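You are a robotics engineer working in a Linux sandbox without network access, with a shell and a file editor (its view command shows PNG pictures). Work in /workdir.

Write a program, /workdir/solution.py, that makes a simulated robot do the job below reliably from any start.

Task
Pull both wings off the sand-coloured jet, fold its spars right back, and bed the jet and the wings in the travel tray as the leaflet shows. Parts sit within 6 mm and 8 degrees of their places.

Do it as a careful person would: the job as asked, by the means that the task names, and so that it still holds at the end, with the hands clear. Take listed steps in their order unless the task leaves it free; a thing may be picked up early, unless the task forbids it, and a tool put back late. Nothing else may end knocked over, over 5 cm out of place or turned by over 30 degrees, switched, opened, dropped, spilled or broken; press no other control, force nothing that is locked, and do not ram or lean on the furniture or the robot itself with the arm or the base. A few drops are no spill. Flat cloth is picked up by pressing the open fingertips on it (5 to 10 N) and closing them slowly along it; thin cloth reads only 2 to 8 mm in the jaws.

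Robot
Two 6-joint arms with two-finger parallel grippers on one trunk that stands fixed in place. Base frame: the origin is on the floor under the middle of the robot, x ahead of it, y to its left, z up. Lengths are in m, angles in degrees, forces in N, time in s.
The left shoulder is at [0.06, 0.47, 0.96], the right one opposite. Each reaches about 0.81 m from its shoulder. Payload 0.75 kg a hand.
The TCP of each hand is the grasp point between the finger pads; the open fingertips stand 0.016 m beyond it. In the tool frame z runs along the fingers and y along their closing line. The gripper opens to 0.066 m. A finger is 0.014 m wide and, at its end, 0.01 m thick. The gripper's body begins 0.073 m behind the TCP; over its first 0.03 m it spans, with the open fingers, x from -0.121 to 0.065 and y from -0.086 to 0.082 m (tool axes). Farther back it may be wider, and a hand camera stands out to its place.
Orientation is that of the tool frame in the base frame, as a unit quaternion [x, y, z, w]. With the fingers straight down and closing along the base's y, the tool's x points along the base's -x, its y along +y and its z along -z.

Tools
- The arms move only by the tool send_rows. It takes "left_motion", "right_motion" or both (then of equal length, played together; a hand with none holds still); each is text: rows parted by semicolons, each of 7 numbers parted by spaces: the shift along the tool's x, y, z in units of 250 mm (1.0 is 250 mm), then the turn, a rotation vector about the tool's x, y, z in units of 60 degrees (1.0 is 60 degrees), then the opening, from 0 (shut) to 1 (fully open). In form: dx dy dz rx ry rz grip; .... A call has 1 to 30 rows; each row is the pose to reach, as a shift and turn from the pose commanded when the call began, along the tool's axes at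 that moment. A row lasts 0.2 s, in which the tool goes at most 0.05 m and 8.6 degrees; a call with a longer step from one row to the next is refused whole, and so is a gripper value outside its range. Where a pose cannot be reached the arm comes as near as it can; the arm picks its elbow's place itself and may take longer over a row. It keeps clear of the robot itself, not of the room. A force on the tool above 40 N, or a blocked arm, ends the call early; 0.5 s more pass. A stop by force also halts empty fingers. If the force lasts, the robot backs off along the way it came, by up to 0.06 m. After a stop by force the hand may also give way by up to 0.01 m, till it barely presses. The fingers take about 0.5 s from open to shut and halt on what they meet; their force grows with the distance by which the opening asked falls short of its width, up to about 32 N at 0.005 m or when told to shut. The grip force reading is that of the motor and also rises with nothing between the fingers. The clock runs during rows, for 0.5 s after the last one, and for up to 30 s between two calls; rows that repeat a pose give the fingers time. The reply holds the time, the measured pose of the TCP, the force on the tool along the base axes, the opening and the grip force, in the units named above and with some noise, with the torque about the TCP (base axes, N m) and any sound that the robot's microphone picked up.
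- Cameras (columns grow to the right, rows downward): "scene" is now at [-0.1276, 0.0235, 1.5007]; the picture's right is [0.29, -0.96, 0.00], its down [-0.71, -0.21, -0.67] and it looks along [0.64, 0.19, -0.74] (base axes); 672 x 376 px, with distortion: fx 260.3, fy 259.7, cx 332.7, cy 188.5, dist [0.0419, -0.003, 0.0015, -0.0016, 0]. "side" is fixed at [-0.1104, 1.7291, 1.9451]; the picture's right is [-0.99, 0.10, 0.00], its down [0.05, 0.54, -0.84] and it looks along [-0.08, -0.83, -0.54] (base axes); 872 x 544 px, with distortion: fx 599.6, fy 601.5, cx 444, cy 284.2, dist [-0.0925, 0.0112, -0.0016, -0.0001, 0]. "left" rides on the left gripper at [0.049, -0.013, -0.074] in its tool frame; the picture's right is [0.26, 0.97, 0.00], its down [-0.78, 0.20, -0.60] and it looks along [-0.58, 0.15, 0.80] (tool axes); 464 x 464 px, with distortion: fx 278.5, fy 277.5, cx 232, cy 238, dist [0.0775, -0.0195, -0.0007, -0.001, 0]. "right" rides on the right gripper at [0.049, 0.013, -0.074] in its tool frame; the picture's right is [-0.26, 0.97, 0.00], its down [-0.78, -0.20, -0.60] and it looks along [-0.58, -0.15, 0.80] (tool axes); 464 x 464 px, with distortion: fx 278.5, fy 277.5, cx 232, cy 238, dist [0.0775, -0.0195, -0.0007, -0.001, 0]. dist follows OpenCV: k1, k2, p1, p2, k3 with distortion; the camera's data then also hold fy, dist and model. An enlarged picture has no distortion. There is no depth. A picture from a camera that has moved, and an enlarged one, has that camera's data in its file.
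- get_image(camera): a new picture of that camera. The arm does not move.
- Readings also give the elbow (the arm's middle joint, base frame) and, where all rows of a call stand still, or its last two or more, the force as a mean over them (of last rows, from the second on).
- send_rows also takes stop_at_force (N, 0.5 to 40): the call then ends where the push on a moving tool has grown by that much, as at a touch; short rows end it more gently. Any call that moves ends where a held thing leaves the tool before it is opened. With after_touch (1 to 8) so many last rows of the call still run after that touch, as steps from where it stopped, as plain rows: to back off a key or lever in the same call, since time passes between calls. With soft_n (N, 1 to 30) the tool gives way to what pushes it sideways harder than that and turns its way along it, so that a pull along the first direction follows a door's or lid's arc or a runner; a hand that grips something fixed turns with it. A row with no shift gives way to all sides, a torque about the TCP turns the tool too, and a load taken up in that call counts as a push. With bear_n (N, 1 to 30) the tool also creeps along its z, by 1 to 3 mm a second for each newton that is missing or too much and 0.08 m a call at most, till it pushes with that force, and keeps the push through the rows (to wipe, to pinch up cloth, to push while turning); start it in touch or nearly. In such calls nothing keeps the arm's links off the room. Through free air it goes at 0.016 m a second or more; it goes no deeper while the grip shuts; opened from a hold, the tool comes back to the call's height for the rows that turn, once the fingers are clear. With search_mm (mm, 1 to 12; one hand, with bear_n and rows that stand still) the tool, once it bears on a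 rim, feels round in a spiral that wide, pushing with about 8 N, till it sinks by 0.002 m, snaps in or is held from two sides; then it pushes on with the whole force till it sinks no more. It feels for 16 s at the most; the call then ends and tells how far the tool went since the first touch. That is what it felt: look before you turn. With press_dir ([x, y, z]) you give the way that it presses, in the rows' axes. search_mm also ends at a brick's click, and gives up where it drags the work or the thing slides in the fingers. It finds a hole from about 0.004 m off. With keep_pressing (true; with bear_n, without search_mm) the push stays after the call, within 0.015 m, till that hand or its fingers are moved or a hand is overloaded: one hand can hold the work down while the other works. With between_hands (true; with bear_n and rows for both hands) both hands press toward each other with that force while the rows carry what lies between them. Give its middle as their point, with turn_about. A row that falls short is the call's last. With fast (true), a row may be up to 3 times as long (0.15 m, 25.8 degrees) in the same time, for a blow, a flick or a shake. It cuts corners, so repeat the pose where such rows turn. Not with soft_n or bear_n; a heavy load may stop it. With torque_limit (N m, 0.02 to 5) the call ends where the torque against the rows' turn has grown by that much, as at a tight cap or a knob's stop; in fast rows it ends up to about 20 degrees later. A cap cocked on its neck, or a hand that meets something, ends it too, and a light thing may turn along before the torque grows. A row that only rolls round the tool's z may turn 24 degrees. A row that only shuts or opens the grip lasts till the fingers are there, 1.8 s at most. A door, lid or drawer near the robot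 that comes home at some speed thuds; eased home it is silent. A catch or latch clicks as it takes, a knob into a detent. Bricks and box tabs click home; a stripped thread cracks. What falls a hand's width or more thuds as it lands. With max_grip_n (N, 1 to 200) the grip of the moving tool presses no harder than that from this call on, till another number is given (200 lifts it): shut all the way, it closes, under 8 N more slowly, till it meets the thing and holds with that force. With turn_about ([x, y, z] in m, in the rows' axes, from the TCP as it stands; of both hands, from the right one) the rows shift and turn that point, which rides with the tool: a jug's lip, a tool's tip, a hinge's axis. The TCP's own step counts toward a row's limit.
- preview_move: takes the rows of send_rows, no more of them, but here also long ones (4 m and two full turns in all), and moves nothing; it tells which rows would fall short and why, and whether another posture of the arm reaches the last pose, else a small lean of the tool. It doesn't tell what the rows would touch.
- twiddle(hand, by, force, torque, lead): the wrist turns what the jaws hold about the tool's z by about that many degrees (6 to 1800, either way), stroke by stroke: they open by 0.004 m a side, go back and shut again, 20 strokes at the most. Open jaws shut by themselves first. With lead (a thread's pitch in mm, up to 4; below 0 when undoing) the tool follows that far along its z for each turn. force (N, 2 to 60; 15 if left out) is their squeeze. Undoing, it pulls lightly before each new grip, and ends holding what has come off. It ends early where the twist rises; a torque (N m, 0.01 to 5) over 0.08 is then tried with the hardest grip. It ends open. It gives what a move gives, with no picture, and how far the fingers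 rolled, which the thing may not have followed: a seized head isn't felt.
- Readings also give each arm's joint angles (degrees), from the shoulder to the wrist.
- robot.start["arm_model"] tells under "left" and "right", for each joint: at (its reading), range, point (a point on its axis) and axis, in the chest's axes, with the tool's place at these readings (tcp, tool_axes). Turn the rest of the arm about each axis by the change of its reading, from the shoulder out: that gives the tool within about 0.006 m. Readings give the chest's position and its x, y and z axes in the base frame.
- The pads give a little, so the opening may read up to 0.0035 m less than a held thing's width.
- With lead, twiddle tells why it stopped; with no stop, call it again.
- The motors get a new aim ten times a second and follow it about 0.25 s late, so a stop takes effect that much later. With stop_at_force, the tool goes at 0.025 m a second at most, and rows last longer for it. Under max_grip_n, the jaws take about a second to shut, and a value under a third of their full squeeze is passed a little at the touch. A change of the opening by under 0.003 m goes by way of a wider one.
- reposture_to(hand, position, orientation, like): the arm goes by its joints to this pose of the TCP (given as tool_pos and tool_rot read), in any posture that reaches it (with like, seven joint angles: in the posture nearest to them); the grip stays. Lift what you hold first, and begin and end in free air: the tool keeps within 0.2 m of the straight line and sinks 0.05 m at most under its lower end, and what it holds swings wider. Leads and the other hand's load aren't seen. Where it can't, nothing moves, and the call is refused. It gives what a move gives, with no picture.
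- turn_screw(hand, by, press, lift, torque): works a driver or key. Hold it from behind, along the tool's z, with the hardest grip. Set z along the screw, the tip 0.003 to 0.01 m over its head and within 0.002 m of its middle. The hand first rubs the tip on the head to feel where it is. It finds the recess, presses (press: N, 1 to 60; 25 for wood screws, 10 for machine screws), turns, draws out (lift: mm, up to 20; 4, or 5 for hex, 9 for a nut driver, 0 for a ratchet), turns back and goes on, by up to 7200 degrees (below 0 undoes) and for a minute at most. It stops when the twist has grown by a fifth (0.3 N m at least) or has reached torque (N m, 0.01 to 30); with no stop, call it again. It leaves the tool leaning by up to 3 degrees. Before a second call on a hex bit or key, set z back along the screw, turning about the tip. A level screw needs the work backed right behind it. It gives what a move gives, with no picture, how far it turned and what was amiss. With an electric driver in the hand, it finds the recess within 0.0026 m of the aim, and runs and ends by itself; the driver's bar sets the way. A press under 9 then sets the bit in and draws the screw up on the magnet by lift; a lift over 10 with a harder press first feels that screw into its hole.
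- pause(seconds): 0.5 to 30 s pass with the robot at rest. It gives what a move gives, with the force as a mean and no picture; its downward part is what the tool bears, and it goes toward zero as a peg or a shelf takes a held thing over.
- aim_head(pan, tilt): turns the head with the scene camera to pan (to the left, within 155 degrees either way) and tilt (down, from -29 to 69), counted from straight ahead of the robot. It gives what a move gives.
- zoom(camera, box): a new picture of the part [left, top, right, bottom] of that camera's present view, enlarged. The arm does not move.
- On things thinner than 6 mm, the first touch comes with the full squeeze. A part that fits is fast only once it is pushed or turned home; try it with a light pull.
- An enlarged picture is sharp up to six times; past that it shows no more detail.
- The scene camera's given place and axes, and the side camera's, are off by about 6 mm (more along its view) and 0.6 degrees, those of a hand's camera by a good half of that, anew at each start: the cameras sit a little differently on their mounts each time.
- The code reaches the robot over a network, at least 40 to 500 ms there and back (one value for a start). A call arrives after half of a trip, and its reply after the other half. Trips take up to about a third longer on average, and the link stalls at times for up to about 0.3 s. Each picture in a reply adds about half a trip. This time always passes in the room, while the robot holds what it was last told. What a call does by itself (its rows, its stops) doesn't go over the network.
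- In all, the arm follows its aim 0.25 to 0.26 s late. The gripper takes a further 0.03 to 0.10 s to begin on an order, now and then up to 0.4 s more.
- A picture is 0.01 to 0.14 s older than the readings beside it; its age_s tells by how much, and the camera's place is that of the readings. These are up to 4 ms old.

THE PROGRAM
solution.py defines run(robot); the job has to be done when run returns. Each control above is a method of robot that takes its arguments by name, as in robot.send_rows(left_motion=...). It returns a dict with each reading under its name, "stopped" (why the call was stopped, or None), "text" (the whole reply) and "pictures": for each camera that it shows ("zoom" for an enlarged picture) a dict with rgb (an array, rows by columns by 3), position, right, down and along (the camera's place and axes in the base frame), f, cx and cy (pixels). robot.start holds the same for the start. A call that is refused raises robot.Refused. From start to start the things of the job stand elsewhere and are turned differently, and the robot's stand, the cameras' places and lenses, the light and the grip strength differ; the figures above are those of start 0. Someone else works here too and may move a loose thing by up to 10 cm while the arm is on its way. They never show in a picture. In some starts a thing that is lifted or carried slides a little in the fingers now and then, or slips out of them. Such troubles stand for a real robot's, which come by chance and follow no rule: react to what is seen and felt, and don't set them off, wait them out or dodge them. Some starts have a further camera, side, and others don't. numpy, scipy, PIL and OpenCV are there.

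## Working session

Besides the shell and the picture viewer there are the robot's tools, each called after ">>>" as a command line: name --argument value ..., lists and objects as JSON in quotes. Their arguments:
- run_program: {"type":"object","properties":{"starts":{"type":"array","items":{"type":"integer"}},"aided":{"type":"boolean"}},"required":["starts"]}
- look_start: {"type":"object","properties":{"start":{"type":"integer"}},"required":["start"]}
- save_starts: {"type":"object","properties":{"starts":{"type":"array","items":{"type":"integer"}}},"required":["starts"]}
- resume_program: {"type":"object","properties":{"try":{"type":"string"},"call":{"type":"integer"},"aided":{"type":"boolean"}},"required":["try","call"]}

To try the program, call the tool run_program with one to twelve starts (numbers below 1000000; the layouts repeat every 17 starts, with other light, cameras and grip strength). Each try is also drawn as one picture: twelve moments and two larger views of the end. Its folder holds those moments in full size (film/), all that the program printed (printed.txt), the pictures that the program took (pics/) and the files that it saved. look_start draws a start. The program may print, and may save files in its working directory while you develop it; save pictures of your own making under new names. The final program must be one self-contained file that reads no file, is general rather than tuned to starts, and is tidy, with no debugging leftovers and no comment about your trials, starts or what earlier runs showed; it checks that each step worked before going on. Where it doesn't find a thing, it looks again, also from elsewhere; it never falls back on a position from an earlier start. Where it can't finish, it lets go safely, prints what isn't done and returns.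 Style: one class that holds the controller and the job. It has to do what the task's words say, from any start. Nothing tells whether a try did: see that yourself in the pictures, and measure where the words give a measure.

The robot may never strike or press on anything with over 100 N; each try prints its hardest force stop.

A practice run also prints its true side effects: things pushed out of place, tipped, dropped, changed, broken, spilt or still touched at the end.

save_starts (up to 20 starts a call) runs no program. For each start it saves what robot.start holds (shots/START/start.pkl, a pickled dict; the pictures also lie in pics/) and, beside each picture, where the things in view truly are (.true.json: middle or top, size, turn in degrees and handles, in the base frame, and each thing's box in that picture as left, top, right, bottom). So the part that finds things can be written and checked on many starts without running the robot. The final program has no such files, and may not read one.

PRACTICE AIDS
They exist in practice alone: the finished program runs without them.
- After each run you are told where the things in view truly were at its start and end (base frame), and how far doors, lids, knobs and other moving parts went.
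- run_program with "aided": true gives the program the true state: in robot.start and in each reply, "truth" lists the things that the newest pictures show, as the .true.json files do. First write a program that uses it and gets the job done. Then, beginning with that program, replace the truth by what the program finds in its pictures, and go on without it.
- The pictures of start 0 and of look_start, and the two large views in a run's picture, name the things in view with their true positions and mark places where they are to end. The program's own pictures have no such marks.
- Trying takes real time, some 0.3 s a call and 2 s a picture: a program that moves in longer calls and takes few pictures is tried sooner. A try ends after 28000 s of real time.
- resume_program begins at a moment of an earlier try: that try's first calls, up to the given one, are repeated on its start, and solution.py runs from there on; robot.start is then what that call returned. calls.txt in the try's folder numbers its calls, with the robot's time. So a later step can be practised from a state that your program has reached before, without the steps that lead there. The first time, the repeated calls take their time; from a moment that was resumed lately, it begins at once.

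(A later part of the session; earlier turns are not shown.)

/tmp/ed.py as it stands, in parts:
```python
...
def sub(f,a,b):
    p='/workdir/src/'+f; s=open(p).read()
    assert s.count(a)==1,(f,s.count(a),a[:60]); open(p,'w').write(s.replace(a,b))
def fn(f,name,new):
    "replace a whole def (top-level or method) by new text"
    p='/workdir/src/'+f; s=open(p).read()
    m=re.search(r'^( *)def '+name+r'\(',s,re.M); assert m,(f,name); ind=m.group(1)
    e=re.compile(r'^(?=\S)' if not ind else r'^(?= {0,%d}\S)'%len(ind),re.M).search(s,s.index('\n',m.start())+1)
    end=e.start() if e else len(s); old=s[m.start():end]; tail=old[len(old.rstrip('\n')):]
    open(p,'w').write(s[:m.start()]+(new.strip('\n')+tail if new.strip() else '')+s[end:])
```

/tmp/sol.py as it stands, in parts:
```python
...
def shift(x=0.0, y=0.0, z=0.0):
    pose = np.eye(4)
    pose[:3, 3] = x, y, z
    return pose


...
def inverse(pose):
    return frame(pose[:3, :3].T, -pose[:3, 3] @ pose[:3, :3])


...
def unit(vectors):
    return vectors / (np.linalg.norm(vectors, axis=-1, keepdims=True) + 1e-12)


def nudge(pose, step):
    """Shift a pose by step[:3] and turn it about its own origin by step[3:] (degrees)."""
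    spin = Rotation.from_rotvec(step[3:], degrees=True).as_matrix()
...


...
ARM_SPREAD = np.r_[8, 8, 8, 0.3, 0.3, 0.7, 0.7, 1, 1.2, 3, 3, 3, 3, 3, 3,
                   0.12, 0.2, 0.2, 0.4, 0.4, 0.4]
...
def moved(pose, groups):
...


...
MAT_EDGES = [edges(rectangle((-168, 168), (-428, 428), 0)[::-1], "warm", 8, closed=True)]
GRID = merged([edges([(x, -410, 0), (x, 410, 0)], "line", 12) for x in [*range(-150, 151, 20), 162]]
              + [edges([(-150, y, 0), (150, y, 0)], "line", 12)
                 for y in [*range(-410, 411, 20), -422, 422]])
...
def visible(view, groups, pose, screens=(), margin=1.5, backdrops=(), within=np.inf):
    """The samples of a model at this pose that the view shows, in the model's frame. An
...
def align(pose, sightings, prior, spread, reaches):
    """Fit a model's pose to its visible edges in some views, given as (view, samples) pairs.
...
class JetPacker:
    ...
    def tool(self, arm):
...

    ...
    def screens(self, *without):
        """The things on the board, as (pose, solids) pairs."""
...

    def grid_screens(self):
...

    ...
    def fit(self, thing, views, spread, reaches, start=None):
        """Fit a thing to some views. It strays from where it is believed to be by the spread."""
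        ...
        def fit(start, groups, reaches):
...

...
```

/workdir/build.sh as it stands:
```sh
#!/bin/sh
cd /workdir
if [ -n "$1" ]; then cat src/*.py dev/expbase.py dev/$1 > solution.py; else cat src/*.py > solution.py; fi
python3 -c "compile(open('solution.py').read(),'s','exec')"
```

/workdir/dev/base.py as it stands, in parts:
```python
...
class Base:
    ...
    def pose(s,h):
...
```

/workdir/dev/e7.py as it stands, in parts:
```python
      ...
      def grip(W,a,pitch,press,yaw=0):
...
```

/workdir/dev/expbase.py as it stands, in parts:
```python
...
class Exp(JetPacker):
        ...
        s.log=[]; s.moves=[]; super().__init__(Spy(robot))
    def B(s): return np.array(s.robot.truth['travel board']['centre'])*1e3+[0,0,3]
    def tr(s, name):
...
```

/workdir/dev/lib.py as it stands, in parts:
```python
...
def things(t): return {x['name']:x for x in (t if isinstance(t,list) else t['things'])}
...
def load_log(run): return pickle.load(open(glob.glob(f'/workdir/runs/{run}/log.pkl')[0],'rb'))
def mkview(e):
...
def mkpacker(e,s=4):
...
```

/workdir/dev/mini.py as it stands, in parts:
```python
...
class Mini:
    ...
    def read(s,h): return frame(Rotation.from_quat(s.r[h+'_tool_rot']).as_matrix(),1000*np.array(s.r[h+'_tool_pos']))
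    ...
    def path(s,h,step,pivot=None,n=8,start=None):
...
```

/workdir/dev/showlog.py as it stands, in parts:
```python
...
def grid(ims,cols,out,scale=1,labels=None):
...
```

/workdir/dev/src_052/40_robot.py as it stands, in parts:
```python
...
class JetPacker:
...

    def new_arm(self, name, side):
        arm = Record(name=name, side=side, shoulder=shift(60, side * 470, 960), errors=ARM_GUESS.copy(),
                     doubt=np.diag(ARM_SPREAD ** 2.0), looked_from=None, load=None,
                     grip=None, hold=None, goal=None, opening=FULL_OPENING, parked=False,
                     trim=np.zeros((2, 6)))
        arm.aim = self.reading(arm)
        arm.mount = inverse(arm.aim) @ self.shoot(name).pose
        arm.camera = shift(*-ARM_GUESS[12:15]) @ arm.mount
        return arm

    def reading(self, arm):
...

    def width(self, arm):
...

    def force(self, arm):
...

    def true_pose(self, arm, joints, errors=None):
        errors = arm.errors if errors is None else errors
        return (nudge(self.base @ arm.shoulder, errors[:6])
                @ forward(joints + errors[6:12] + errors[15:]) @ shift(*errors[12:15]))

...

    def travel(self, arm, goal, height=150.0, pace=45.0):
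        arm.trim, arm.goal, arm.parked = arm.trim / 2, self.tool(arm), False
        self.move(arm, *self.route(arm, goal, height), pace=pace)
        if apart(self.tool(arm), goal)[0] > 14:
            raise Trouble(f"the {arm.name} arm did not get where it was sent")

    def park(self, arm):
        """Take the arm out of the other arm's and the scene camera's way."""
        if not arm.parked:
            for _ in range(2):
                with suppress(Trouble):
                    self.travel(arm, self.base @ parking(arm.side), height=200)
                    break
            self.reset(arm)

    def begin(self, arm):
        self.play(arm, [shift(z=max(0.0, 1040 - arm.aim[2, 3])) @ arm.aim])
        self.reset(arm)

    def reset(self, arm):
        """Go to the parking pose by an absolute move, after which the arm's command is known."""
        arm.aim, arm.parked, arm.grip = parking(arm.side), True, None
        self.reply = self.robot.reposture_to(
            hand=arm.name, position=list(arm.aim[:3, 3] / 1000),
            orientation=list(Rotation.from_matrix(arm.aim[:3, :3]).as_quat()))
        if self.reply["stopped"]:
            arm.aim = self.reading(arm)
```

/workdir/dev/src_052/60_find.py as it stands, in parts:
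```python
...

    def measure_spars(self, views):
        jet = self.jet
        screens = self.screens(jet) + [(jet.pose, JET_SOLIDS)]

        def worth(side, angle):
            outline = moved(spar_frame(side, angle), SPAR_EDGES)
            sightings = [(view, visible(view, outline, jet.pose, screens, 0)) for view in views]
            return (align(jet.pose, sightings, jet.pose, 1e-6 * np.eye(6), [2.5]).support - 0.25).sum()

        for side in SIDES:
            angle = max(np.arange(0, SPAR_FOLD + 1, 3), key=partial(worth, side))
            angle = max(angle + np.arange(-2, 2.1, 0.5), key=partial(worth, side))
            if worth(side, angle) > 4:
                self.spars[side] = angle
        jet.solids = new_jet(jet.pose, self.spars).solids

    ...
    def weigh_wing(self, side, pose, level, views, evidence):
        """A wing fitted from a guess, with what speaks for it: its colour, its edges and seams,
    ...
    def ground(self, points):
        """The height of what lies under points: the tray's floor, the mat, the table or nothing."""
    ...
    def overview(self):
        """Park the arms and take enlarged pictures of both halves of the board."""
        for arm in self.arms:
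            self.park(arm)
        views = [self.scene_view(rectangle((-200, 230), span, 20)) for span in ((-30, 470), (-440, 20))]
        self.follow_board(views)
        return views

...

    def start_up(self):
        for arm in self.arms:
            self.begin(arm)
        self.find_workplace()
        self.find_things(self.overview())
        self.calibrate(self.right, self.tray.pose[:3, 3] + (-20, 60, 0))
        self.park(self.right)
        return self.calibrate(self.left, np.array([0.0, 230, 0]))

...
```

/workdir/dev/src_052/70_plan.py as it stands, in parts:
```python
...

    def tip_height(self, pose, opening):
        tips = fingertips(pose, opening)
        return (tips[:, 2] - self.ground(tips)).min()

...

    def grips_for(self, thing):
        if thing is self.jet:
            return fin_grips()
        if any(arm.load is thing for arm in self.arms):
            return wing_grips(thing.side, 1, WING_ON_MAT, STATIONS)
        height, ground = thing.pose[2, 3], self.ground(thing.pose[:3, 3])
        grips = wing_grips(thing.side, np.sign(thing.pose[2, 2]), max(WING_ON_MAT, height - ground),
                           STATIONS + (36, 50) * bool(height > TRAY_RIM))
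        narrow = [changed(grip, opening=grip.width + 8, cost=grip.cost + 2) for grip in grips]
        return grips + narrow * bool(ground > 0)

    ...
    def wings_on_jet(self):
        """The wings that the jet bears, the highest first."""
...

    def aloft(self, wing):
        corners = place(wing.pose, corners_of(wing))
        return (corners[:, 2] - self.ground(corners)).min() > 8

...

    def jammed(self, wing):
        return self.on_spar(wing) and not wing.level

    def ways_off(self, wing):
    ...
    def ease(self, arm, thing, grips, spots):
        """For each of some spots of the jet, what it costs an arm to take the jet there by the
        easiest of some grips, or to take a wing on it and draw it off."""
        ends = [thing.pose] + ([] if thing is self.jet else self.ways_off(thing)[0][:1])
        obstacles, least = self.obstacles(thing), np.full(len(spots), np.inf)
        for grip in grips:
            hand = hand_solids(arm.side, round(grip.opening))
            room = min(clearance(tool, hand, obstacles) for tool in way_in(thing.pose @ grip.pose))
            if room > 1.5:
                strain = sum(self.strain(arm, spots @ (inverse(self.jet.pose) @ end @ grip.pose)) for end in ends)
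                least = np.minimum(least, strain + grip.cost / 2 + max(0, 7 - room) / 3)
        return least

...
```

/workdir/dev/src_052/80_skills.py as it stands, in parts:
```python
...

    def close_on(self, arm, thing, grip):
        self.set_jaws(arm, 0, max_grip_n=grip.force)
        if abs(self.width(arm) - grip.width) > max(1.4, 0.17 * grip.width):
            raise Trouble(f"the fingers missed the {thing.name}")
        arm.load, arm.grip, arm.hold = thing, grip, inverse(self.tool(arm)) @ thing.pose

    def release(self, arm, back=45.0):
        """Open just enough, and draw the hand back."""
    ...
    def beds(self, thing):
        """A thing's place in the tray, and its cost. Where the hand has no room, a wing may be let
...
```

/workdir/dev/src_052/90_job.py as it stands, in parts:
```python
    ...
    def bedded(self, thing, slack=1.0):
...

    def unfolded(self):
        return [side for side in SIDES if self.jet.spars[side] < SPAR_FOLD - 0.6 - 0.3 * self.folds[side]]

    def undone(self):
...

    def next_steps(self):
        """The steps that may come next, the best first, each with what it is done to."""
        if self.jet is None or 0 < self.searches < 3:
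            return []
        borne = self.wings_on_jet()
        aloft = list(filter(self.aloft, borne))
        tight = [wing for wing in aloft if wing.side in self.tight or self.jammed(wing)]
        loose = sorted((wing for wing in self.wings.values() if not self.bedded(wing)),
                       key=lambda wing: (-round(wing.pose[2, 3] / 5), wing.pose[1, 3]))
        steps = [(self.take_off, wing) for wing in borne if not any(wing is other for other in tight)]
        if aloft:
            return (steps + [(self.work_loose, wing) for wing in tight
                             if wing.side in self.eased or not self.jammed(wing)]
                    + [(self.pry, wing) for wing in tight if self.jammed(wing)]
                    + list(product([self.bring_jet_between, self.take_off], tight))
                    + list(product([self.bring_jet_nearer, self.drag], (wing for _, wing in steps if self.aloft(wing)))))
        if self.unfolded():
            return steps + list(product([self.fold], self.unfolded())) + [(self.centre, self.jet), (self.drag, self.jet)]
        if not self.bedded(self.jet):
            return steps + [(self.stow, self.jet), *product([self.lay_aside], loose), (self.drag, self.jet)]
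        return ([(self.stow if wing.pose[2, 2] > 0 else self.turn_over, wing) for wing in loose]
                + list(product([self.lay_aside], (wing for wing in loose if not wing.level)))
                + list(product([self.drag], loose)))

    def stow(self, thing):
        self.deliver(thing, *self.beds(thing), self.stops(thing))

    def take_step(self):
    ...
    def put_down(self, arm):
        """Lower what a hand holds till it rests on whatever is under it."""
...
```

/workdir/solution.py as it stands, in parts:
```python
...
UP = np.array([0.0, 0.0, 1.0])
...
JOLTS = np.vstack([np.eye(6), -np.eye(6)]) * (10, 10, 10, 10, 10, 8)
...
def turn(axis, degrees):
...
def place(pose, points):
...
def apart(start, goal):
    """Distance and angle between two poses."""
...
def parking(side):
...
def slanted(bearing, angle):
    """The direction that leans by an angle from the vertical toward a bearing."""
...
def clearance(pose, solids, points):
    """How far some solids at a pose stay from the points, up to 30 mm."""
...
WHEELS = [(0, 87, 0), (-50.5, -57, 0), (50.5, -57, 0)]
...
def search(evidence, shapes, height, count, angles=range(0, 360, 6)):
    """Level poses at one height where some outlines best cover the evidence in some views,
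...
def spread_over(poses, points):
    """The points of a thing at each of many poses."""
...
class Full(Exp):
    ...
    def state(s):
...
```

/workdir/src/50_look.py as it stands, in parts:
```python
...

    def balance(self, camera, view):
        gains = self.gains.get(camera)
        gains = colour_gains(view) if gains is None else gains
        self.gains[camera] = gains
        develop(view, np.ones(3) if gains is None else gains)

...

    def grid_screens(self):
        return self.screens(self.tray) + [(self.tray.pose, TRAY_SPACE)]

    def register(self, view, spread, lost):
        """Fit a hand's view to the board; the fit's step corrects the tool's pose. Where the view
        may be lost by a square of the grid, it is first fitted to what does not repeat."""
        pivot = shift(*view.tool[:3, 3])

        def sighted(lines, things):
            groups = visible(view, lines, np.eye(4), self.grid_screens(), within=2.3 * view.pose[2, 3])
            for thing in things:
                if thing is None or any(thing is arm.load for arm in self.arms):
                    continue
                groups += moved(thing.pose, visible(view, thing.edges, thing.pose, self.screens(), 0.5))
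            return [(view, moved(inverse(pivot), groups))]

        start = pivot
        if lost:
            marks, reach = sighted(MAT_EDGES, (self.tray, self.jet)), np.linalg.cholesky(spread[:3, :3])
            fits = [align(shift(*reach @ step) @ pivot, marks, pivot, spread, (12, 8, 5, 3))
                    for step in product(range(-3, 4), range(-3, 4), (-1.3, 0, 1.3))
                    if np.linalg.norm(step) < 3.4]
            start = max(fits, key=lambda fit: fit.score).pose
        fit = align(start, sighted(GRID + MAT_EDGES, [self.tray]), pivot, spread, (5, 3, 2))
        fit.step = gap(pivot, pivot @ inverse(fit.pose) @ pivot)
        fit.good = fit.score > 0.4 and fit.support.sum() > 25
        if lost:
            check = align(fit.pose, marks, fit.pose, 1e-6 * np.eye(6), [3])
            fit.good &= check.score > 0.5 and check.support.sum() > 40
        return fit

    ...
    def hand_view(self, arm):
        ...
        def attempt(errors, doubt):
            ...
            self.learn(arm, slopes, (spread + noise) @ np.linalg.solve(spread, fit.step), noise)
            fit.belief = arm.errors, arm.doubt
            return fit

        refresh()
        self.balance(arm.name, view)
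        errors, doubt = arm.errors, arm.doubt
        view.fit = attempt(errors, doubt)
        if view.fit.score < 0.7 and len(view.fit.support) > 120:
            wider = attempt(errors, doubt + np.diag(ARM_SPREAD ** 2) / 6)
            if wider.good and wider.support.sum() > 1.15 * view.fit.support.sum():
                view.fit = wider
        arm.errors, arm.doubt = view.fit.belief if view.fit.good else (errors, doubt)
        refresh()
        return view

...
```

```bash
cd /workdir/dev; cat > t80.py <<'E'
# basin of the grid registration: disturb well registered views and see which schedule comes back
from lib import *
rng=np.random.default_rng(0); res={}
V={'532':(5,3,2),'8532':(8,5,3,2),'88532':(8,8,5,3,2),'5532':(5,5,3,2)}
for run in sys.argv[1:]:
    L=load_log(run); ids=[i for i,e in enumerate(L) if e['tag']!='scene' and 'tray' in e['things'] and e['n']>40][::4]
    for i in ids:
        e=L[i]; v=mkview(e); p=mkpacker(e); piv=shift(*v.tool[:3,3])
        g=visible(v,GRID+MAT_EDGES,np.eye(4),p.grid_screens(),within=2.3*v.pose[2,3])+moved(p.tray.pose,visible(v,p.tray.edges,p.tray.pose,p.screens(),0.5))
        S=[(v,moved(inverse(piv),g))]
        f0=align(piv,S,piv,np.diag([4.]*3+[.25]*3),(5,3,2)); n=len(f0.support)
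        if f0.score<0.7 or n<40: continue
        for size in (3,5,7):
            d=unit(rng.normal(size=3))*size; st=nudge(f0.pose,np.r_[d,rng.normal(size=3)*0.12*size])
            for sn,sp in (('s',np.diag([2.]*3+[.12]*3)),('m',np.diag([8.]*3+[.5]*3))):
                for k,r in V.items():
                    f=align(st,S,st,sp,r); res.setdefault((n>120,size,sn,k),[]).append(f.score>0.9*f0.score)
for big in (True,False):
  for size in (3,5,7):
    print('many' if big else 'few ',size,len(res[big,size,'s','532']),' '.join(f'{sn}{k}:{np.mean(res[big,size,sn,k]):.2f}' for sn in 'sm' for k in V))
E
timeout 500 python3 t80.py 048_start109 052_start202 052_start151 051_start122 051_start128 052_start170
```

```text
many 3 51 s532:1.00 s8532:1.00 s88532:1.00 s5532:1.00 m532:1.00 m8532:1.00 m88532:1.00 m5532:1.00
many 5 51 s532:0.59 s8532:0.88 s88532:0.90 s5532:0.69 m532:0.65 m8532:0.96 m88532:0.96 m5532:0.75
many 7 51 s532:0.06 s8532:0.24 s88532:0.27 s5532:0.14 m532:0.53 m8532:0.86 m88532:0.90 m5532:0.63
few  3 28 s532:1.00 s8532:1.00 s88532:1.00 s5532:1.00 m532:1.00 m8532:1.00 m88532:1.00 m5532:1.00
few  5 28 s532:0.57 s8532:0.86 s88532:0.89 s5532:0.82 m532:0.79 m8532:0.96 m88532:1.00 m5532:0.93
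few  7 28 s532:0.14 s8532:0.54 s88532:0.64 s5532:0.25 m532:0.29 m8532:0.75 m88532:0.86 m5532:0.61
```

```bash
cd /workdir && python3 - <<'E'
import sys; sys.path.insert(0,'dev')
from ed import sub,fn
sub('50_look.py','pivot, spread, (5, 3, 2))\n        fit.step','pivot, spread, (8, 8, 5, 3, 2))\n        fit.step')
sub('50_look.py','''        if view.fit.score < 0.7 and len(view.fit.support) > 120:
            wider = attempt(errors, doubt + np.diag(ARM_SPREAD ** 2) / 6)
            if wider.good and wider.support.sum() > 1.15 * view.fit.support.sum():
                view.fit = wider
''','''        for share in (0.025, 0.17):
            if view.fit.score < 0.7 and len(view.fit.support) > 120:
                wider = attempt(errors, doubt + share * np.diag(ARM_SPREAD ** 2))
                if wider.good and wider.support.sum() > 1.15 * view.fit.support.sum():
                    view.fit = wider
''')
E
cd dev; python3 - <<'E'
s=open('t79.py').read()
s=s.replace("    s=''\n","    s=''; allr=np.array(st['left']+st['right'],float); few=allr[allr[:,0]<=120]; s+=f' few n{len(few)} ok {few[:,1].sum():.0f}>{few[:,3].sum():.0f} sc {few[:,2].mean():.2f}>{few[:,4].mean():.2f}'\n")
open('t79.py','w').write(s)
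E
R=$(cd ../runs; for r in 047_* 048_start10* 05[12]_*; do [ -f $r/log.pkl ] && [ -f $r/res.txt ] && ls $r/state_* >/dev/null 2>&1 && echo $r; done); echo $R | wc -w; A=$(echo "$R" | awk 'NR%2'); Bb=$(echo "$R" | awk '!(NR%2)'); (timeout 1500 python3 t79.py $A > /tmp/a.txt 2>&1 & timeout 1500 python3 t79.py $Bb > /tmp/b.txt 2>&1; wait); cat /tmp/a.txt /tmp/b.txt | sort | awk '{ if ($NF!="0") print; else c++ } END{print c, "runs without differences"}' | cut -c1-260
```

```text
39
047_66  few n45 ok 22>23 sc 0.51>0.57 l n58 ok 52>56 sc 0.76>0.81 r n13 ok 10>10 sc 0.62>0.63 42s l144:0.10?>0.71(11) l145:0.09?>0.84?(9) l146:0.21?>0.75(11) l147:0.09?>0.62(8) l163:0.24?>0.75(9) 5
047_83  few n57 ok 27>30 sc 0.57>0.66 l n64 ok 64>64 sc 0.82>0.82 r n19 ok 13>19 sc 0.63>0.80 30s r44:0.34?>0.65(10) r125:0.57>0.87(13) r156:0.27?>0.83(9) r157:0.35?>0.77(10) r166:0.61>0.68(5) r170:0.68>0.69(4) r180:0.64>0.64(4) r192:0.35?>0.80(10) r193:0.38?>
048_109  few n42 ok 23>26 sc 0.65>0.73 l n10 ok 10>10 sc 0.75>0.75 r n11 ok 8>11 sc 0.62>0.78 23s r69:0.34?>0.78(3) r86:0.10?>0.68(5) 2
051_115  few n73 ok 20>55 sc 0.40>0.73 l n34 ok 34>34 sc 0.81>0.81 r n38 ok 17>38 sc 0.46>0.77 32s r91:0.28?>0.64(6) r92:0.29?>0.65(7) r101:0.31?>0.74(6) r106:0.40?>0.87(7) r107:0.23?>0.77(5) r108:0.18?>0.70(6) r113:0.17?>0.74(6) r118:0.40?>0.86(6) r128:0.44>0
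051_48  few n41 ok 27>27 sc 0.70>0.72 l n90 ok 85>85 sc 0.72>0.72 r n36 ok 36>36 sc 0.77>0.77 85s l13:0.44?>0.44?(3) 1
34 runs without differences
```

```bash
cd /workdir && ./build.sh && python3 - <<'E'
import re,ast,collections
s=open('solution.py').read(); L=s.split('\n')
print(len(L),'lines; >110:',sum(len(l)>110 for l in L),'>115:',sum(len(l)>115 for l in L),'>120:',sum(len(l)>120 for l in L))
for i,l in enumerate(L,1):
    if len(l)>112: print(i,len(l),l.strip()[:150])
t=ast.parse(s); names=collections.Counter(re.findall(r'[A-Za-z_]\w*',s))
for n in ast.walk(t):
    if isinstance(n,(ast.FunctionDef,ast.ClassDef)) and names[n.name]<2: print('unused def',n.name)
    if isinstance(n,ast.Name) and isinstance(n.ctx,ast.Store) and names[n.id]<2: print('unused name',n.id,n.lineno)
    if isinstance(n,ast.Attribute) and isinstance(n.ctx,ast.Store) and names[n.attr]<2: print('unused attr',n.attr,n.lineno)
    if isinstance(n,ast.FunctionDef):
        body=ast.dump(n)
        for a in n.args.args:
            if a.arg!='self' and f"id='{a.arg}'" not in body: print('unused arg',n.name,a.arg)
cls=[n for n in t.body if isinstance(n,ast.ClassDef) and n.name=='JetPacker'][0]
for m in cls.body:
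    if isinstance(m,ast.FunctionDef) and not re.search(r'(self|\))\.'+m.name+r'\b',s) and m.name!='__init__': print('method never called',m.name)
print('no docstring:',[m.name for m in cls.body if isinstance(m,ast.FunctionDef) and not ast.get_docstring(m)])
print('no docstring:',[m.name for m in t.body if isinstance(m,ast.FunctionDef) and not ast.get_docstring(m)])
E
```

```text
2101 lines; >110: 14 >115: 4 >120: 3
1225 115 best = max([best] + [self.weigh_wing(best.side, nudge(best.pose, step), False, views, evidence)
1611 114 strain = sum(self.strain(arm, spots @ (inverse(self.jet.pose) @ end @ grip.pose)) for end in ends)
1650 114 poses = np.array([shift(x, y, z) @ turn("z", swivel) @ turn("x", tilt + giver.side * 90) @ turn("z", spin)
1652 121 product((-80, -10), (70, 140), (90, 130, 180), (-25, 0, 25), (-25, 0, 25), range(0, 360, 30))])
1944 115 return 3 * rooms.mean() + 30 * min(0, rooms.min()) - np.linalg.norm(thing.pose[:2, 3] + way[:2] - easy)
1946 120 way = max((length * slanted(bearing, 90) for length, bearing in product((20, 60), range(0, 360, 15))), key=ease)
2026 121 + list(product([self.bring_jet_nearer, self.drag], (wing for _, wing in steps if self.aloft(wing)))))
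2028 121 return steps + list(product([self.fold], self.unfolded())) + [(self.centre, self.jet), (self.drag, self.jet)]
unused def __init__
method never called force
no docstring: ['__init__', 'new_arm', 'reading', 'width', 'force', 'true_pose', 'tool', 'reaches', 'set_jaws', 'wait', 'travel', 'begin', 'shoot', 'balance', 'grid_screens', 'measure_spars', 'start_up', 'find_things', 'tip_height', 'grips_for', 'aloft', 'on_spar', 'jammed', 'other', 'close_on', 'lift', 'clear_the_way', 'let_jet_go', 'bedded', 'unfolded', 'stow']
no docstring: ['shift', 'turn', 'frame', 'inverse', 'place', 'unit', 'heading', 'levelled', 'parking', 'moved', 'prism', 'block', 'rectangle', 'both_sides', 'skin_of', 'tray_edges', 'jet_edges', 'spar_frame', 'new_tray', 'new_jet', 'new_wing', 'hand_points', 'project', 'rays', 'sample', 'changed', 'way_in', 'fingertips', 'corners_of', 'run']
```

```bash
cd /workdir && python3 - <<'E'
s=open('solution.py').read().split('\n')
for i,l in enumerate(s,1):
    if len(l)>110: print(i,len(l),l)
E
cat dev/ed.py; grep -c Refused runs/0[45]*/res.txt | grep -v ":0"
```

```text
1077 111             stays = np.r_[np.ones(15), np.full(6, np.exp(-np.abs(joints - arm.looked_from).sum() / 60 - 0.05))]
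1225 115                     best = max([best] + [self.weigh_wing(best.side, nudge(best.pose, step), False, views, evidence)
1538 112             path = np.array([nudge(start @ pivot, step * k / count) @ inverse(pivot) for k in range(count + 1)])
1611 114                 strain = sum(self.strain(arm, spots @ (inverse(self.jet.pose) @ end @ grip.pose)) for end in ends)
1650 114         poses = np.array([shift(x, y, z) @ turn("z", swivel) @ turn("x", tilt + giver.side * 90) @ turn("z", spin)
1652 121                           product((-80, -10), (70, 140), (90, 130, 180), (-25, 0, 25), (-25, 0, 25), range(0, 360, 30))])
1662 112             choices += [(cost[k], poses[k], grip) for k in cost.argsort()[:20] if room > 6 and cost[k] < np.inf]
1765 111             stage = int(np.clip((self.ground(spread_over(np.array(path), WHEELS)[:, 0]) <= 0).sum() - 1, 2, 5))
1904 112         seats = place(inverse(self.jet.pose), [thing.pose[:3, 3] for thing in (self.jet, *self.wings_on_jet())])
1944 115             return 3 * rooms.mean() + 30 * min(0, rooms.min()) - np.linalg.norm(thing.pose[:2, 3] + way[:2] - easy)
1946 120         way = max((length * slanted(bearing, 90) for length, bearing in product((20, 60), range(0, 360, 15))), key=ease)
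2026 121                     + list(product([self.bring_jet_nearer, self.drag], (wing for _, wing in steps if self.aloft(wing)))))
2028 121             return steps + list(product([self.fold], self.unfolded())) + [(self.centre, self.jet), (self.drag, self.jet)]
2058 111         drop, most = 0, min((skin[:, 2] - self.ground(skin)).min(), self.tip_height(arm.goal, self.width(arm)))
import re,sys
def sub(f,a,b):
    p='/workdir/src/'+f; s=open(p).read()
    assert s.count(a)==1,(f,s.count(a),a[:60]); open(p,'w').write(s.replace(a,b))
def fn(f,name,new):
    "replace a whole def (top-level or method) by new text"
    p='/workdir/src/'+f; s=open(p).read()
    m=re.search(r'^( *)def '+name+r'\(',s,re.M); assert m,(f,name); ind=m.group(1)
    e=re.compile(r'^(?=\S)' if not ind else r'^(?= {0,%d}\S)'%len(ind),re.M).search(s,s.index('\n',m.start())+1)
    end=e.start() if e else len(s); old=s[m.start():end]; tail=old[len(old.rstrip('\n')):]
    open(p,'w').write(s[:m.start()]+(new.strip('\n')+tail if new.strip() else '')+s[end:])
```

```bash
cd /workdir && python3 - <<'E'
import sys; sys.path.insert(0,'dev')
from ed import sub,fn
# ---- robot
fn('40_robot.py','force','')
sub('40_robot.py','''    def new_arm(self, name, side):
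''','''    def new_arm(self, name, side):
        """An arm's state. Its aim is the pose last commanded, in the base frame as the motors have
        it; its goal is where the tool is truly meant to be; its hold is the load's pose in the tool."""
''')
sub('40_robot.py','''    def true_pose(self, arm, joints, errors=None):
''','''    def true_pose(self, arm, joints, errors=None):
        """Where the tool truly is at these joint readings."""
''')
sub('40_robot.py','''    def travel(self, arm, goal, height=150.0, pace=45.0):
''','''    def travel(self, arm, goal, height=150.0, pace=45.0):
        """Go to a pose by a route above the things."""
''')
sub('40_robot.py','''    def begin(self, arm):
''','''    def begin(self, arm):
        """Raise the hand from wherever it starts, and park it."""
''')
fn('40_robot.py','reset','''    def reset(self, arm):
        """Go to the parking pose by an absolute move, after which the arm's command is known."""
        pose = parking(arm.side)
        self.reply = self.robot.reposture_to(hand=arm.name, position=list(pose[:3, 3] / 1000),
                                             orientation=list(Rotation.from_matrix(pose[:3, :3]).as_quat()))
        arm.aim, arm.parked, arm.grip = self.reading(arm) if self.reply["stopped"] else pose, True, None
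''')
# ---- looking
sub('50_look.py','''            stays = np.r_[np.ones(15), np.full(6, np.exp(-np.abs(joints - arm.looked_from).sum() / 60 - 0.05))]
''','''            slack = np.exp(-np.abs(joints - arm.looked_from).sum() / 60 - 0.05)
            stays = np.r_[np.ones(15), np.full(6, slack)]
''')
sub('50_look.py','''    def balance(self, camera, view):
''','''    def balance(self, camera, view):
        """Develop a view with its camera's colour gains, which are measured once."""
''')
sub('50_look.py','''    def grid_screens(self):
''','''    def grid_screens(self):
        """What hides the mat's grid."""
''')
# ---- finding
sub('60_find.py','''                    best = max([best] + [self.weigh_wing(best.side, nudge(best.pose, step), False, views, evidence)
                                         for step in JOLTS], key=lambda wing: wing.worth)
''','''                    nearby = [self.weigh_wing(best.side, nudge(best.pose, step), False, views, evidence)
                              for step in JOLTS]
                    best = max(best, *nearby, key=lambda wing: wing.worth)
''')
sub('60_find.py','''    def measure_spars(self, views):
''','''    def measure_spars(self, views):
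        """Measure how far each spar is folded."""
''')
sub('60_find.py','''    def start_up(self):
''','''    def start_up(self):
        """Find the board and calibrate both arms. Gives the left hand's views of the mat."""
''')
# ---- planning
sub('70_plan.py','''            path = np.array([nudge(start @ pivot, step * k / count) @ inverse(pivot) for k in range(count + 1)])
''','''            path = np.array([nudge(start @ pivot, step * k / count) for k in range(count + 1)]) @ inverse(pivot)
'''.replace('path = np.array([nudge(start @ pivot, step * k / count) for k in range(count + 1)]) @ inverse(pivot)','path = np.array([nudge(start @ pivot, part * step) @ inverse(pivot)\n                             for part in np.linspace(0, 1, count + 1)])'))
sub('70_plan.py','''        obstacles, least = self.obstacles(thing), np.full(len(spots), np.inf)
''','''        ends = [inverse(self.jet.pose) @ end for end in ends]
        obstacles, least = self.obstacles(thing), np.full(len(spots), np.inf)
''')
sub('70_plan.py','spots @ (inverse(self.jet.pose) @ end @ grip.pose)) for end in ends)','spots @ (end @ grip.pose)) for end in ends)')
sub('70_plan.py','''        poses = np.array([shift(x, y, z) @ turn("z", swivel) @ turn("x", tilt + giver.side * 90) @ turn("z", spin)
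                          for x, y, z, swivel, tilt, spin in
                          product((-80, -10), (70, 140), (90, 130, 180), (-25, 0, 25), (-25, 0, 25), range(0, 360, 30))])
''','''        spots = [shift(*spot) for spot in product((-80, -10), (70, 140), (90, 130, 180))]
        upright = [turn("z", swivel) @ turn("x", tilt + giver.side * 90) @ turn("z", spin)
                   for swivel, tilt, spin in product((-25, 0, 25), (-25, 0, 25), range(0, 360, 30))]
        poses = np.array([spot @ attitude for spot, attitude in product(spots, upright)])
''')
sub('70_plan.py','''            choices += [(cost[k], poses[k], grip) for k in cost.argsort()[:20] if room > 6 and cost[k] < np.inf]
''','''            if room > 6:
                choices += [(cost[k], poses[k], grip) for k in cost.argsort()[:20] if cost[k] < np.inf]
''')
sub('70_plan.py','''    def tip_height(self, pose, opening):
''','''    def tip_height(self, pose, opening):
        """How high the fingertips stand over what lies under them."""
''')
sub('70_plan.py','''    def grips_for(self, thing):
''','''    def grips_for(self, thing):
        """The grips that suit a thing as it lies; in the tray, the jaws may open less."""
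''')
sub('70_plan.py','''    def aloft(self, wing):
''','''    def aloft(self, wing):
        """Whether no part of a wing rests on the ground."""
''')
sub('70_plan.py','''    def jammed(self, wing):
''','''    def jammed(self, wing):
        """Whether a wing is on a spar, but not in its proper seat."""
''')
# ---- skills
sub('80_skills.py','''    def close_on(self, arm, thing, grip):
''','''    def close_on(self, arm, thing, grip):
        """Shut the jaws, and check by their opening that the thing is between them."""
''')
sub('80_skills.py','''            stage = int(np.clip((self.ground(spread_over(np.array(path), WHEELS)[:, 0]) <= 0).sum() - 1, 2, 5))
''','''            noses = spread_over(np.array(path), WHEELS)[:, 0]
            stage = int(np.clip((self.ground(noses) <= 0).sum() - 1, 2, 5))
''')
sub('80_skills.py','''        seats = place(inverse(self.jet.pose), [thing.pose[:3, 3] for thing in (self.jet, *self.wings_on_jet())])
''','''        middles = [thing.pose[:3, 3] for thing in (self.jet, *self.wings_on_jet())]
        seats = place(inverse(self.jet.pose), middles)
''')
sub('80_skills.py','''            return 3 * rooms.mean() + 30 * min(0, rooms.min()) - np.linalg.norm(thing.pose[:2, 3] + way[:2] - easy)

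        way = max((length * slanted(bearing, 90) for length, bearing in product((20, 60), range(0, 360, 15))), key=ease)
''','''            left = np.linalg.norm(thing.pose[:2, 3] + way[:2] - easy)
            return 3 * rooms.mean() + 30 * min(0, rooms.min()) - left

        ways = [length * slanted(bearing, 90) for length, bearing in product((20, 60), range(0, 360, 15))]
        way = max(ways, key=ease)
''')
# ---- job
fn('90_job.py','next_steps','''    def next_steps(self):
        """The steps that may come next, the best first, each with what it is done to: the wings
        come off, then the spars fold, then the jet goes to its bed, and last the wings to theirs."""
        if self.jet is None or 0 < self.searches < 3:
            return []
        jet, borne = self.jet, self.wings_on_jet()
        tight = [wing for wing in borne if self.aloft(wing) and (wing.side in self.tight or self.jammed(wing))]
        free = [wing for wing in borne if not any(wing is other for other in tight)]
        loose = sorted((wing for wing in self.wings.values() if not self.bedded(wing)),
                       key=lambda wing: (-round(wing.pose[2, 3] / 5), wing.pose[1, 3]))
        steps = [(self.take_off, wing) for wing in free]
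        if any(map(self.aloft, borne)):
            steps += [(self.work_loose, wing) for wing in tight
                      if wing.side in self.eased or not self.jammed(wing)]
            steps += product([self.pry], filter(self.jammed, tight))
            steps += product([self.bring_jet_between, self.take_off], tight)
            steps += product([self.bring_jet_nearer, self.drag], filter(self.aloft, free))
        elif self.unfolded():
            steps += [*product([self.fold], self.unfolded()), (self.centre, jet), (self.drag, jet)]
        elif not self.bedded(jet):
            steps += [(self.stow, jet), *product([self.lay_aside], loose), (self.drag, jet)]
        else:
            steps = [(self.stow if wing.pose[2, 2] > 0 else self.turn_over, wing) for wing in loose]
            steps += [(self.lay_aside, wing) for wing in loose if not wing.level]
            steps += product([self.drag], loose)
        return steps
''')
sub('90_job.py','''        drop, most = 0, min((skin[:, 2] - self.ground(skin)).min(), self.tip_height(arm.goal, self.width(arm)))
        while drop < min(most, 400) - 2 and all(clearance(pose, solids, skin - drop * UP) > 3
                                                for pose, solids in self.screens(thing)):
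''','''        most = min((skin[:, 2] - self.ground(skin)).min(), self.tip_height(arm.goal, self.width(arm)), 400)
        drop = 0
        while drop < most - 2 and all(clearance(pose, solids, skin - drop * UP) > 3
                                      for pose, solids in self.screens(thing)):
''')
fn('90_job.py','bedded','''    def bedded(self, thing):
        """Whether a thing lies in its place in the tray."""
        if thing is None:
            return False
        distance, angle = apart(self.beds(thing)[0][0], thing.pose)
        return distance < 4 and angle < (2.5 if thing is self.jet else 5)
''')
sub('90_job.py','''    def unfolded(self):
''','''    def unfolded(self):
        """The sides whose spars are not seen to be right back."""
''')
sub('90_job.py','''                with suppress(Trouble):
                    self.put_down(arm)
            with suppress(Trouble):
                self.release(arm)
''','''                with suppress(Trouble, self.robot.Refused):
                    self.put_down(arm)
            with suppress(Trouble, self.robot.Refused):
                self.release(arm)
''')
sub('90_job.py','''        for arm in self.arms:
            self.park(arm)
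        print(f"Not''','''        for arm in self.arms:
            with suppress(self.robot.Refused):
                self.park(arm)
        print(f"Not''')
s=open('dev/expbase.py').read()
s=s.replace("    def B(s):","    def force(s, arm): return np.array(s.reply[arm.name+'_ft_force'])\n    def B(s):"); open('dev/expbase.py','w').write(s)
E
grep -n "slack\b" src/90_job.py; grep -n "bedded(" src/*.py | cut -c1-120; ./build.sh; awk 'length>110' solution.py; cat dev/t66.py | head -60
```

```text
src/90_job.py:4:    def bedded(self, thing):
src/90_job.py:20:                + ["the jet is not in its bed"] * (not self.bedded(self.jet))
src/90_job.py:22:                   if not self.bedded(self.wings.get(side))])
src/90_job.py:32:        loose = sorted((wing for wing in self.wings.values() if not self.bedded(wing)),
src/90_job.py:43:        elif not self.bedded(jet):
        tight = [wing for wing in borne if self.aloft(wing) and (wing.side in self.tight or self.jammed(wing))]
import t36
from t36 import *
import lib
J=JetPacker
J.deliver=deliver; J.take_off=take_off; J.fold=fold; J.turn_over=turn_over; J.work_loose=work_loose
J.reach_with_fingers=reach; J.move=J.settle=J.wait=J.let_jet_go=lambda *a,**k:0; J.hold_jet=hold_jet
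cc=lib.cheapest_chain; hist=[]
class Stop(Exception): pass
def spy(cost,final):
    c=cc(cost,final); hist.append((c,[round(float(cost[l]),1) for l in c],cost.shape))
    if len(hist)>1400: raise Stop
    return c
lib.cheapest_chain=spy
pl=J.plan
def plan(p,*a,**k):
    hist.clear(); t=time.time()
    try: return pl(p,*a,**k)
    except Stop:
        print('LONG',a[0].name,a[0].pose[:3,3],round(time.time()-t),'s'); [print('  ',h) for h in hist[::70]+hist[-4:]]; raise NoWay('long')
    finally:
        if len(hist)>100: print('   iterations',len(hist),round(time.time()-t,1))
J.plan=plan
for s in map(int,sys.argv[1:]):
    p=world(s); p.tight={-1} if s%17==15 else set(); print(s)
    for k in range(12):
        if not p.undone(): break
        for st,x in p.next_steps():
            try: st(x); break
            except NoWay as e: print('    NOWAY',st.__name__,e); p.left.load=p.right.load=None
        else: break
```

```bash
cd /workdir && python3 - <<'E'
import sys; sys.path.insert(0,'dev')
from ed import sub,fn
sub('90_job.py','''        tight = [wing for wing in borne if self.aloft(wing) and (wing.side in self.tight or self.jammed(wing))]
''','''        aloft = list(filter(self.aloft, borne))
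        tight = [wing for wing in aloft if wing.side in self.tight or self.jammed(wing)]
''')
sub('90_job.py','        if any(map(self.aloft, borne)):\n','        if aloft:\n')
E
./build.sh; cd dev; (timeout 500 python3 t66.py 0 1 2 3 4 5 6 7 8 > /tmp/a.txt 2>&1 & timeout 500 python3 t66.py 9 10 11 12 13 14 15 16 > /tmp/b.txt 2>&1; wait); cat /tmp/a.txt /tmp/b.txt | grep -c .; grep -h "Error\|Traceback\|LONG" /tmp/a.txt /tmp/b.txt; cat /tmp/a.txt /tmp/b.txt | awk '/^[0-9]+$/{printf "\n%s: ",$1; next} {printf "%s ",$1}' | cut -c1-200
```

```text
223

0: NOWAY jet hold fingers loose starboard fingers fingers jet jet port port starboard starboard 
1: iterations NOWAY jet iterations off starboard fingers fingers iterations jet jet port port starboard starboard 
2: fingers fingers jet jet port port iterations starboard iterations starboard 
3: off port fingers fingers jet starboard starboard port port 
4: fingers fingers jet jet port starboard starboard port 
5: fingers fingers jet jet starboard starboard port port 
6: fingers fingers jet jet port starboard starboard port 
7: off port fingers fingers jet jet flip starboard starboard port port 
8: fingers fingers jet jet port starboard port starboard 
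9: fingers fingers jet jet port port NOWAY fingers starboard starboard 
10: off port NOWAY jet off starboard fingers fingers jet port port starboard starboard 
11: NOWAY jet off starboard fingers fingers iterations jet jet port port starboard starboard 
12: fingers fingers jet starboard starboard flip port port 
13: fingers fingers jet jet NOWAY port NOWAY port NOWAY NOWAY fingers NOWAY NOWAY fingers NOWAY NOWAY fingers NOWAY NOWAY fingers NOWAY NOWAY fingers NOWAY NOWAY fingers 
14: NOWAY fingers NOWAY fingers NOWAY jet off starboard jet port port starboard starboard 
15: iterations loose iterations put NOWAY jet hold fingers iterations loose starboard fingers fingers iterations jet jet port port starboard starboard 
16: off port off starboard fingers fingers jet jet starboard starboard port port 
```

```bash
cd /workdir/dev; awk '/^13$/{f=1} /^14$/{f=0} f' /tmp/b.txt | head -14 | cut -c1-150; python3 - <<'E'
import json
t=json.load(open('/workdir/shots/13/pics/000_scene.true.json')) if __import__('os').path.exists('/workdir/shots/13/pics/000_scene.true.json') else None
for x in (t if isinstance(t,list) else t['things']):
    if 'wing' in x['name'] or 'board' in x['name']: print(x['name'],x['centre'],x.get('yaw'),x.get('tilt'))
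E
grep -n "= stbd\|= starboard" ../runs/051_start115/res.txt | head -6 | cut -c1-130;  grep "plan starboard\|NoWay" ../runs/051_start115/res.txt | head -3 | cut -c1-130
```

```text
13
     fingers jet left lean 0 [-52. -40.   4.]
     fingers jet left lean 24 [-57. -27.   4.]
     jet l(-1, 45, 1)->[-80. 300.   0.]-15 0.4s
     jet r(1, 45, 1)->[ -20. -215.    7.]0 0.1s
    NOWAY stow no way was found to move the starboard wing
     port wing l(-8, 0, -1)->[-120.   80.    2.]-105 1.1s
    NOWAY stow no way was found to move the starboard wing
     port wing r(-8, 18, -1)->[-90. -84.  22.]-90 0.8s
    NOWAY stow no way was found to move the starboard wing
    NOWAY lay_aside no way was found to move the starboard wing
     fingers starboard wing left lean 12 [-58. -16.   0.]
    NOWAY stow no way was found to move the starboard wing
    NOWAY lay_aside no way was found to move the starboard wing
sand-coloured port wing [0.345, 0.119, 0.753] -90.0 0
sand-coloured starboard wing [0.592, 0.118, 0.762] -80.0 22
travel board [0.455, -0.05, 0.747] -90.0 0
starboard stub spar [0.568, 0.116, 0.796] None None
15:[ 46   130s]     = starboard wing [137.6 168.8  11.4] h10.1 t21.4 | err [ 0.6  0.8 -0.6] dh0.1 tt22 level0 sc0.89 w5.17
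29:[ 66   188s]     = starboard wing [137.4 168.3  11.8] h10.8 t21.4 | err [ 0.4  0.3 -0.2] dh-0.2 tt22 level0 sc0.89 w5.25
43:[ 87   254s]     = starboard wing [134.9 166.4   2.7] h18.9 t0.0 | err [ 0.9  0.4 -0.3] dh-0.1 tt0 level1 sc0.84 w6.06
80:[143   392s]     = starboard wing [134.8 166.4   2.7] h18.8 t0.1 | err [ 0.8  0.4 -0.3] dh-0.2 tt0 level1 sc0.88 w4.66
138:[223   526s]     = starboard wing [135.  166.5   2.6] h18.8 t0.1 | err [ 1.   0.5 -0.4] dh-0.2 tt0 level1 sc0.88 w2.80
165:[247   589s]     = starboard wing [ 61.1 122.5   2.8] h24.4 t0.1 | err [ 0.1 -0.5 -0.2] dh0.4 tt0 level1 sc0.85 w7.74
[223   526s]   plan starboard wing left (1, -20, 25, 1) -> [-120.    60.     2.5] h15 t0 0.8s
[247   589s]   plan starboard wing left (1, -20, 18, 1) -> [-120.    60.     2.5] h15 t0 0.8s
[270   631s]   plan starboard wing right (1, -8, 18, 1) -> [ 51.9 -83.9  21. ] h90 t0 0.8s
```

```bash
cd /workdir && ./build.sh && grep -c "development only\|pickle\|import os" solution.py; rm -rf dev/src_053; cp -r src dev/src_053; md5sum solution.py; tail -5 solution.py
```

```text
0
70faa9a5f9c75125e1ff8678f8001737  solution.py
              "Done: the spars are folded, and the jet and both wings are in the tray.")


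def run(robot):
    JetPacker(robot).work()
```

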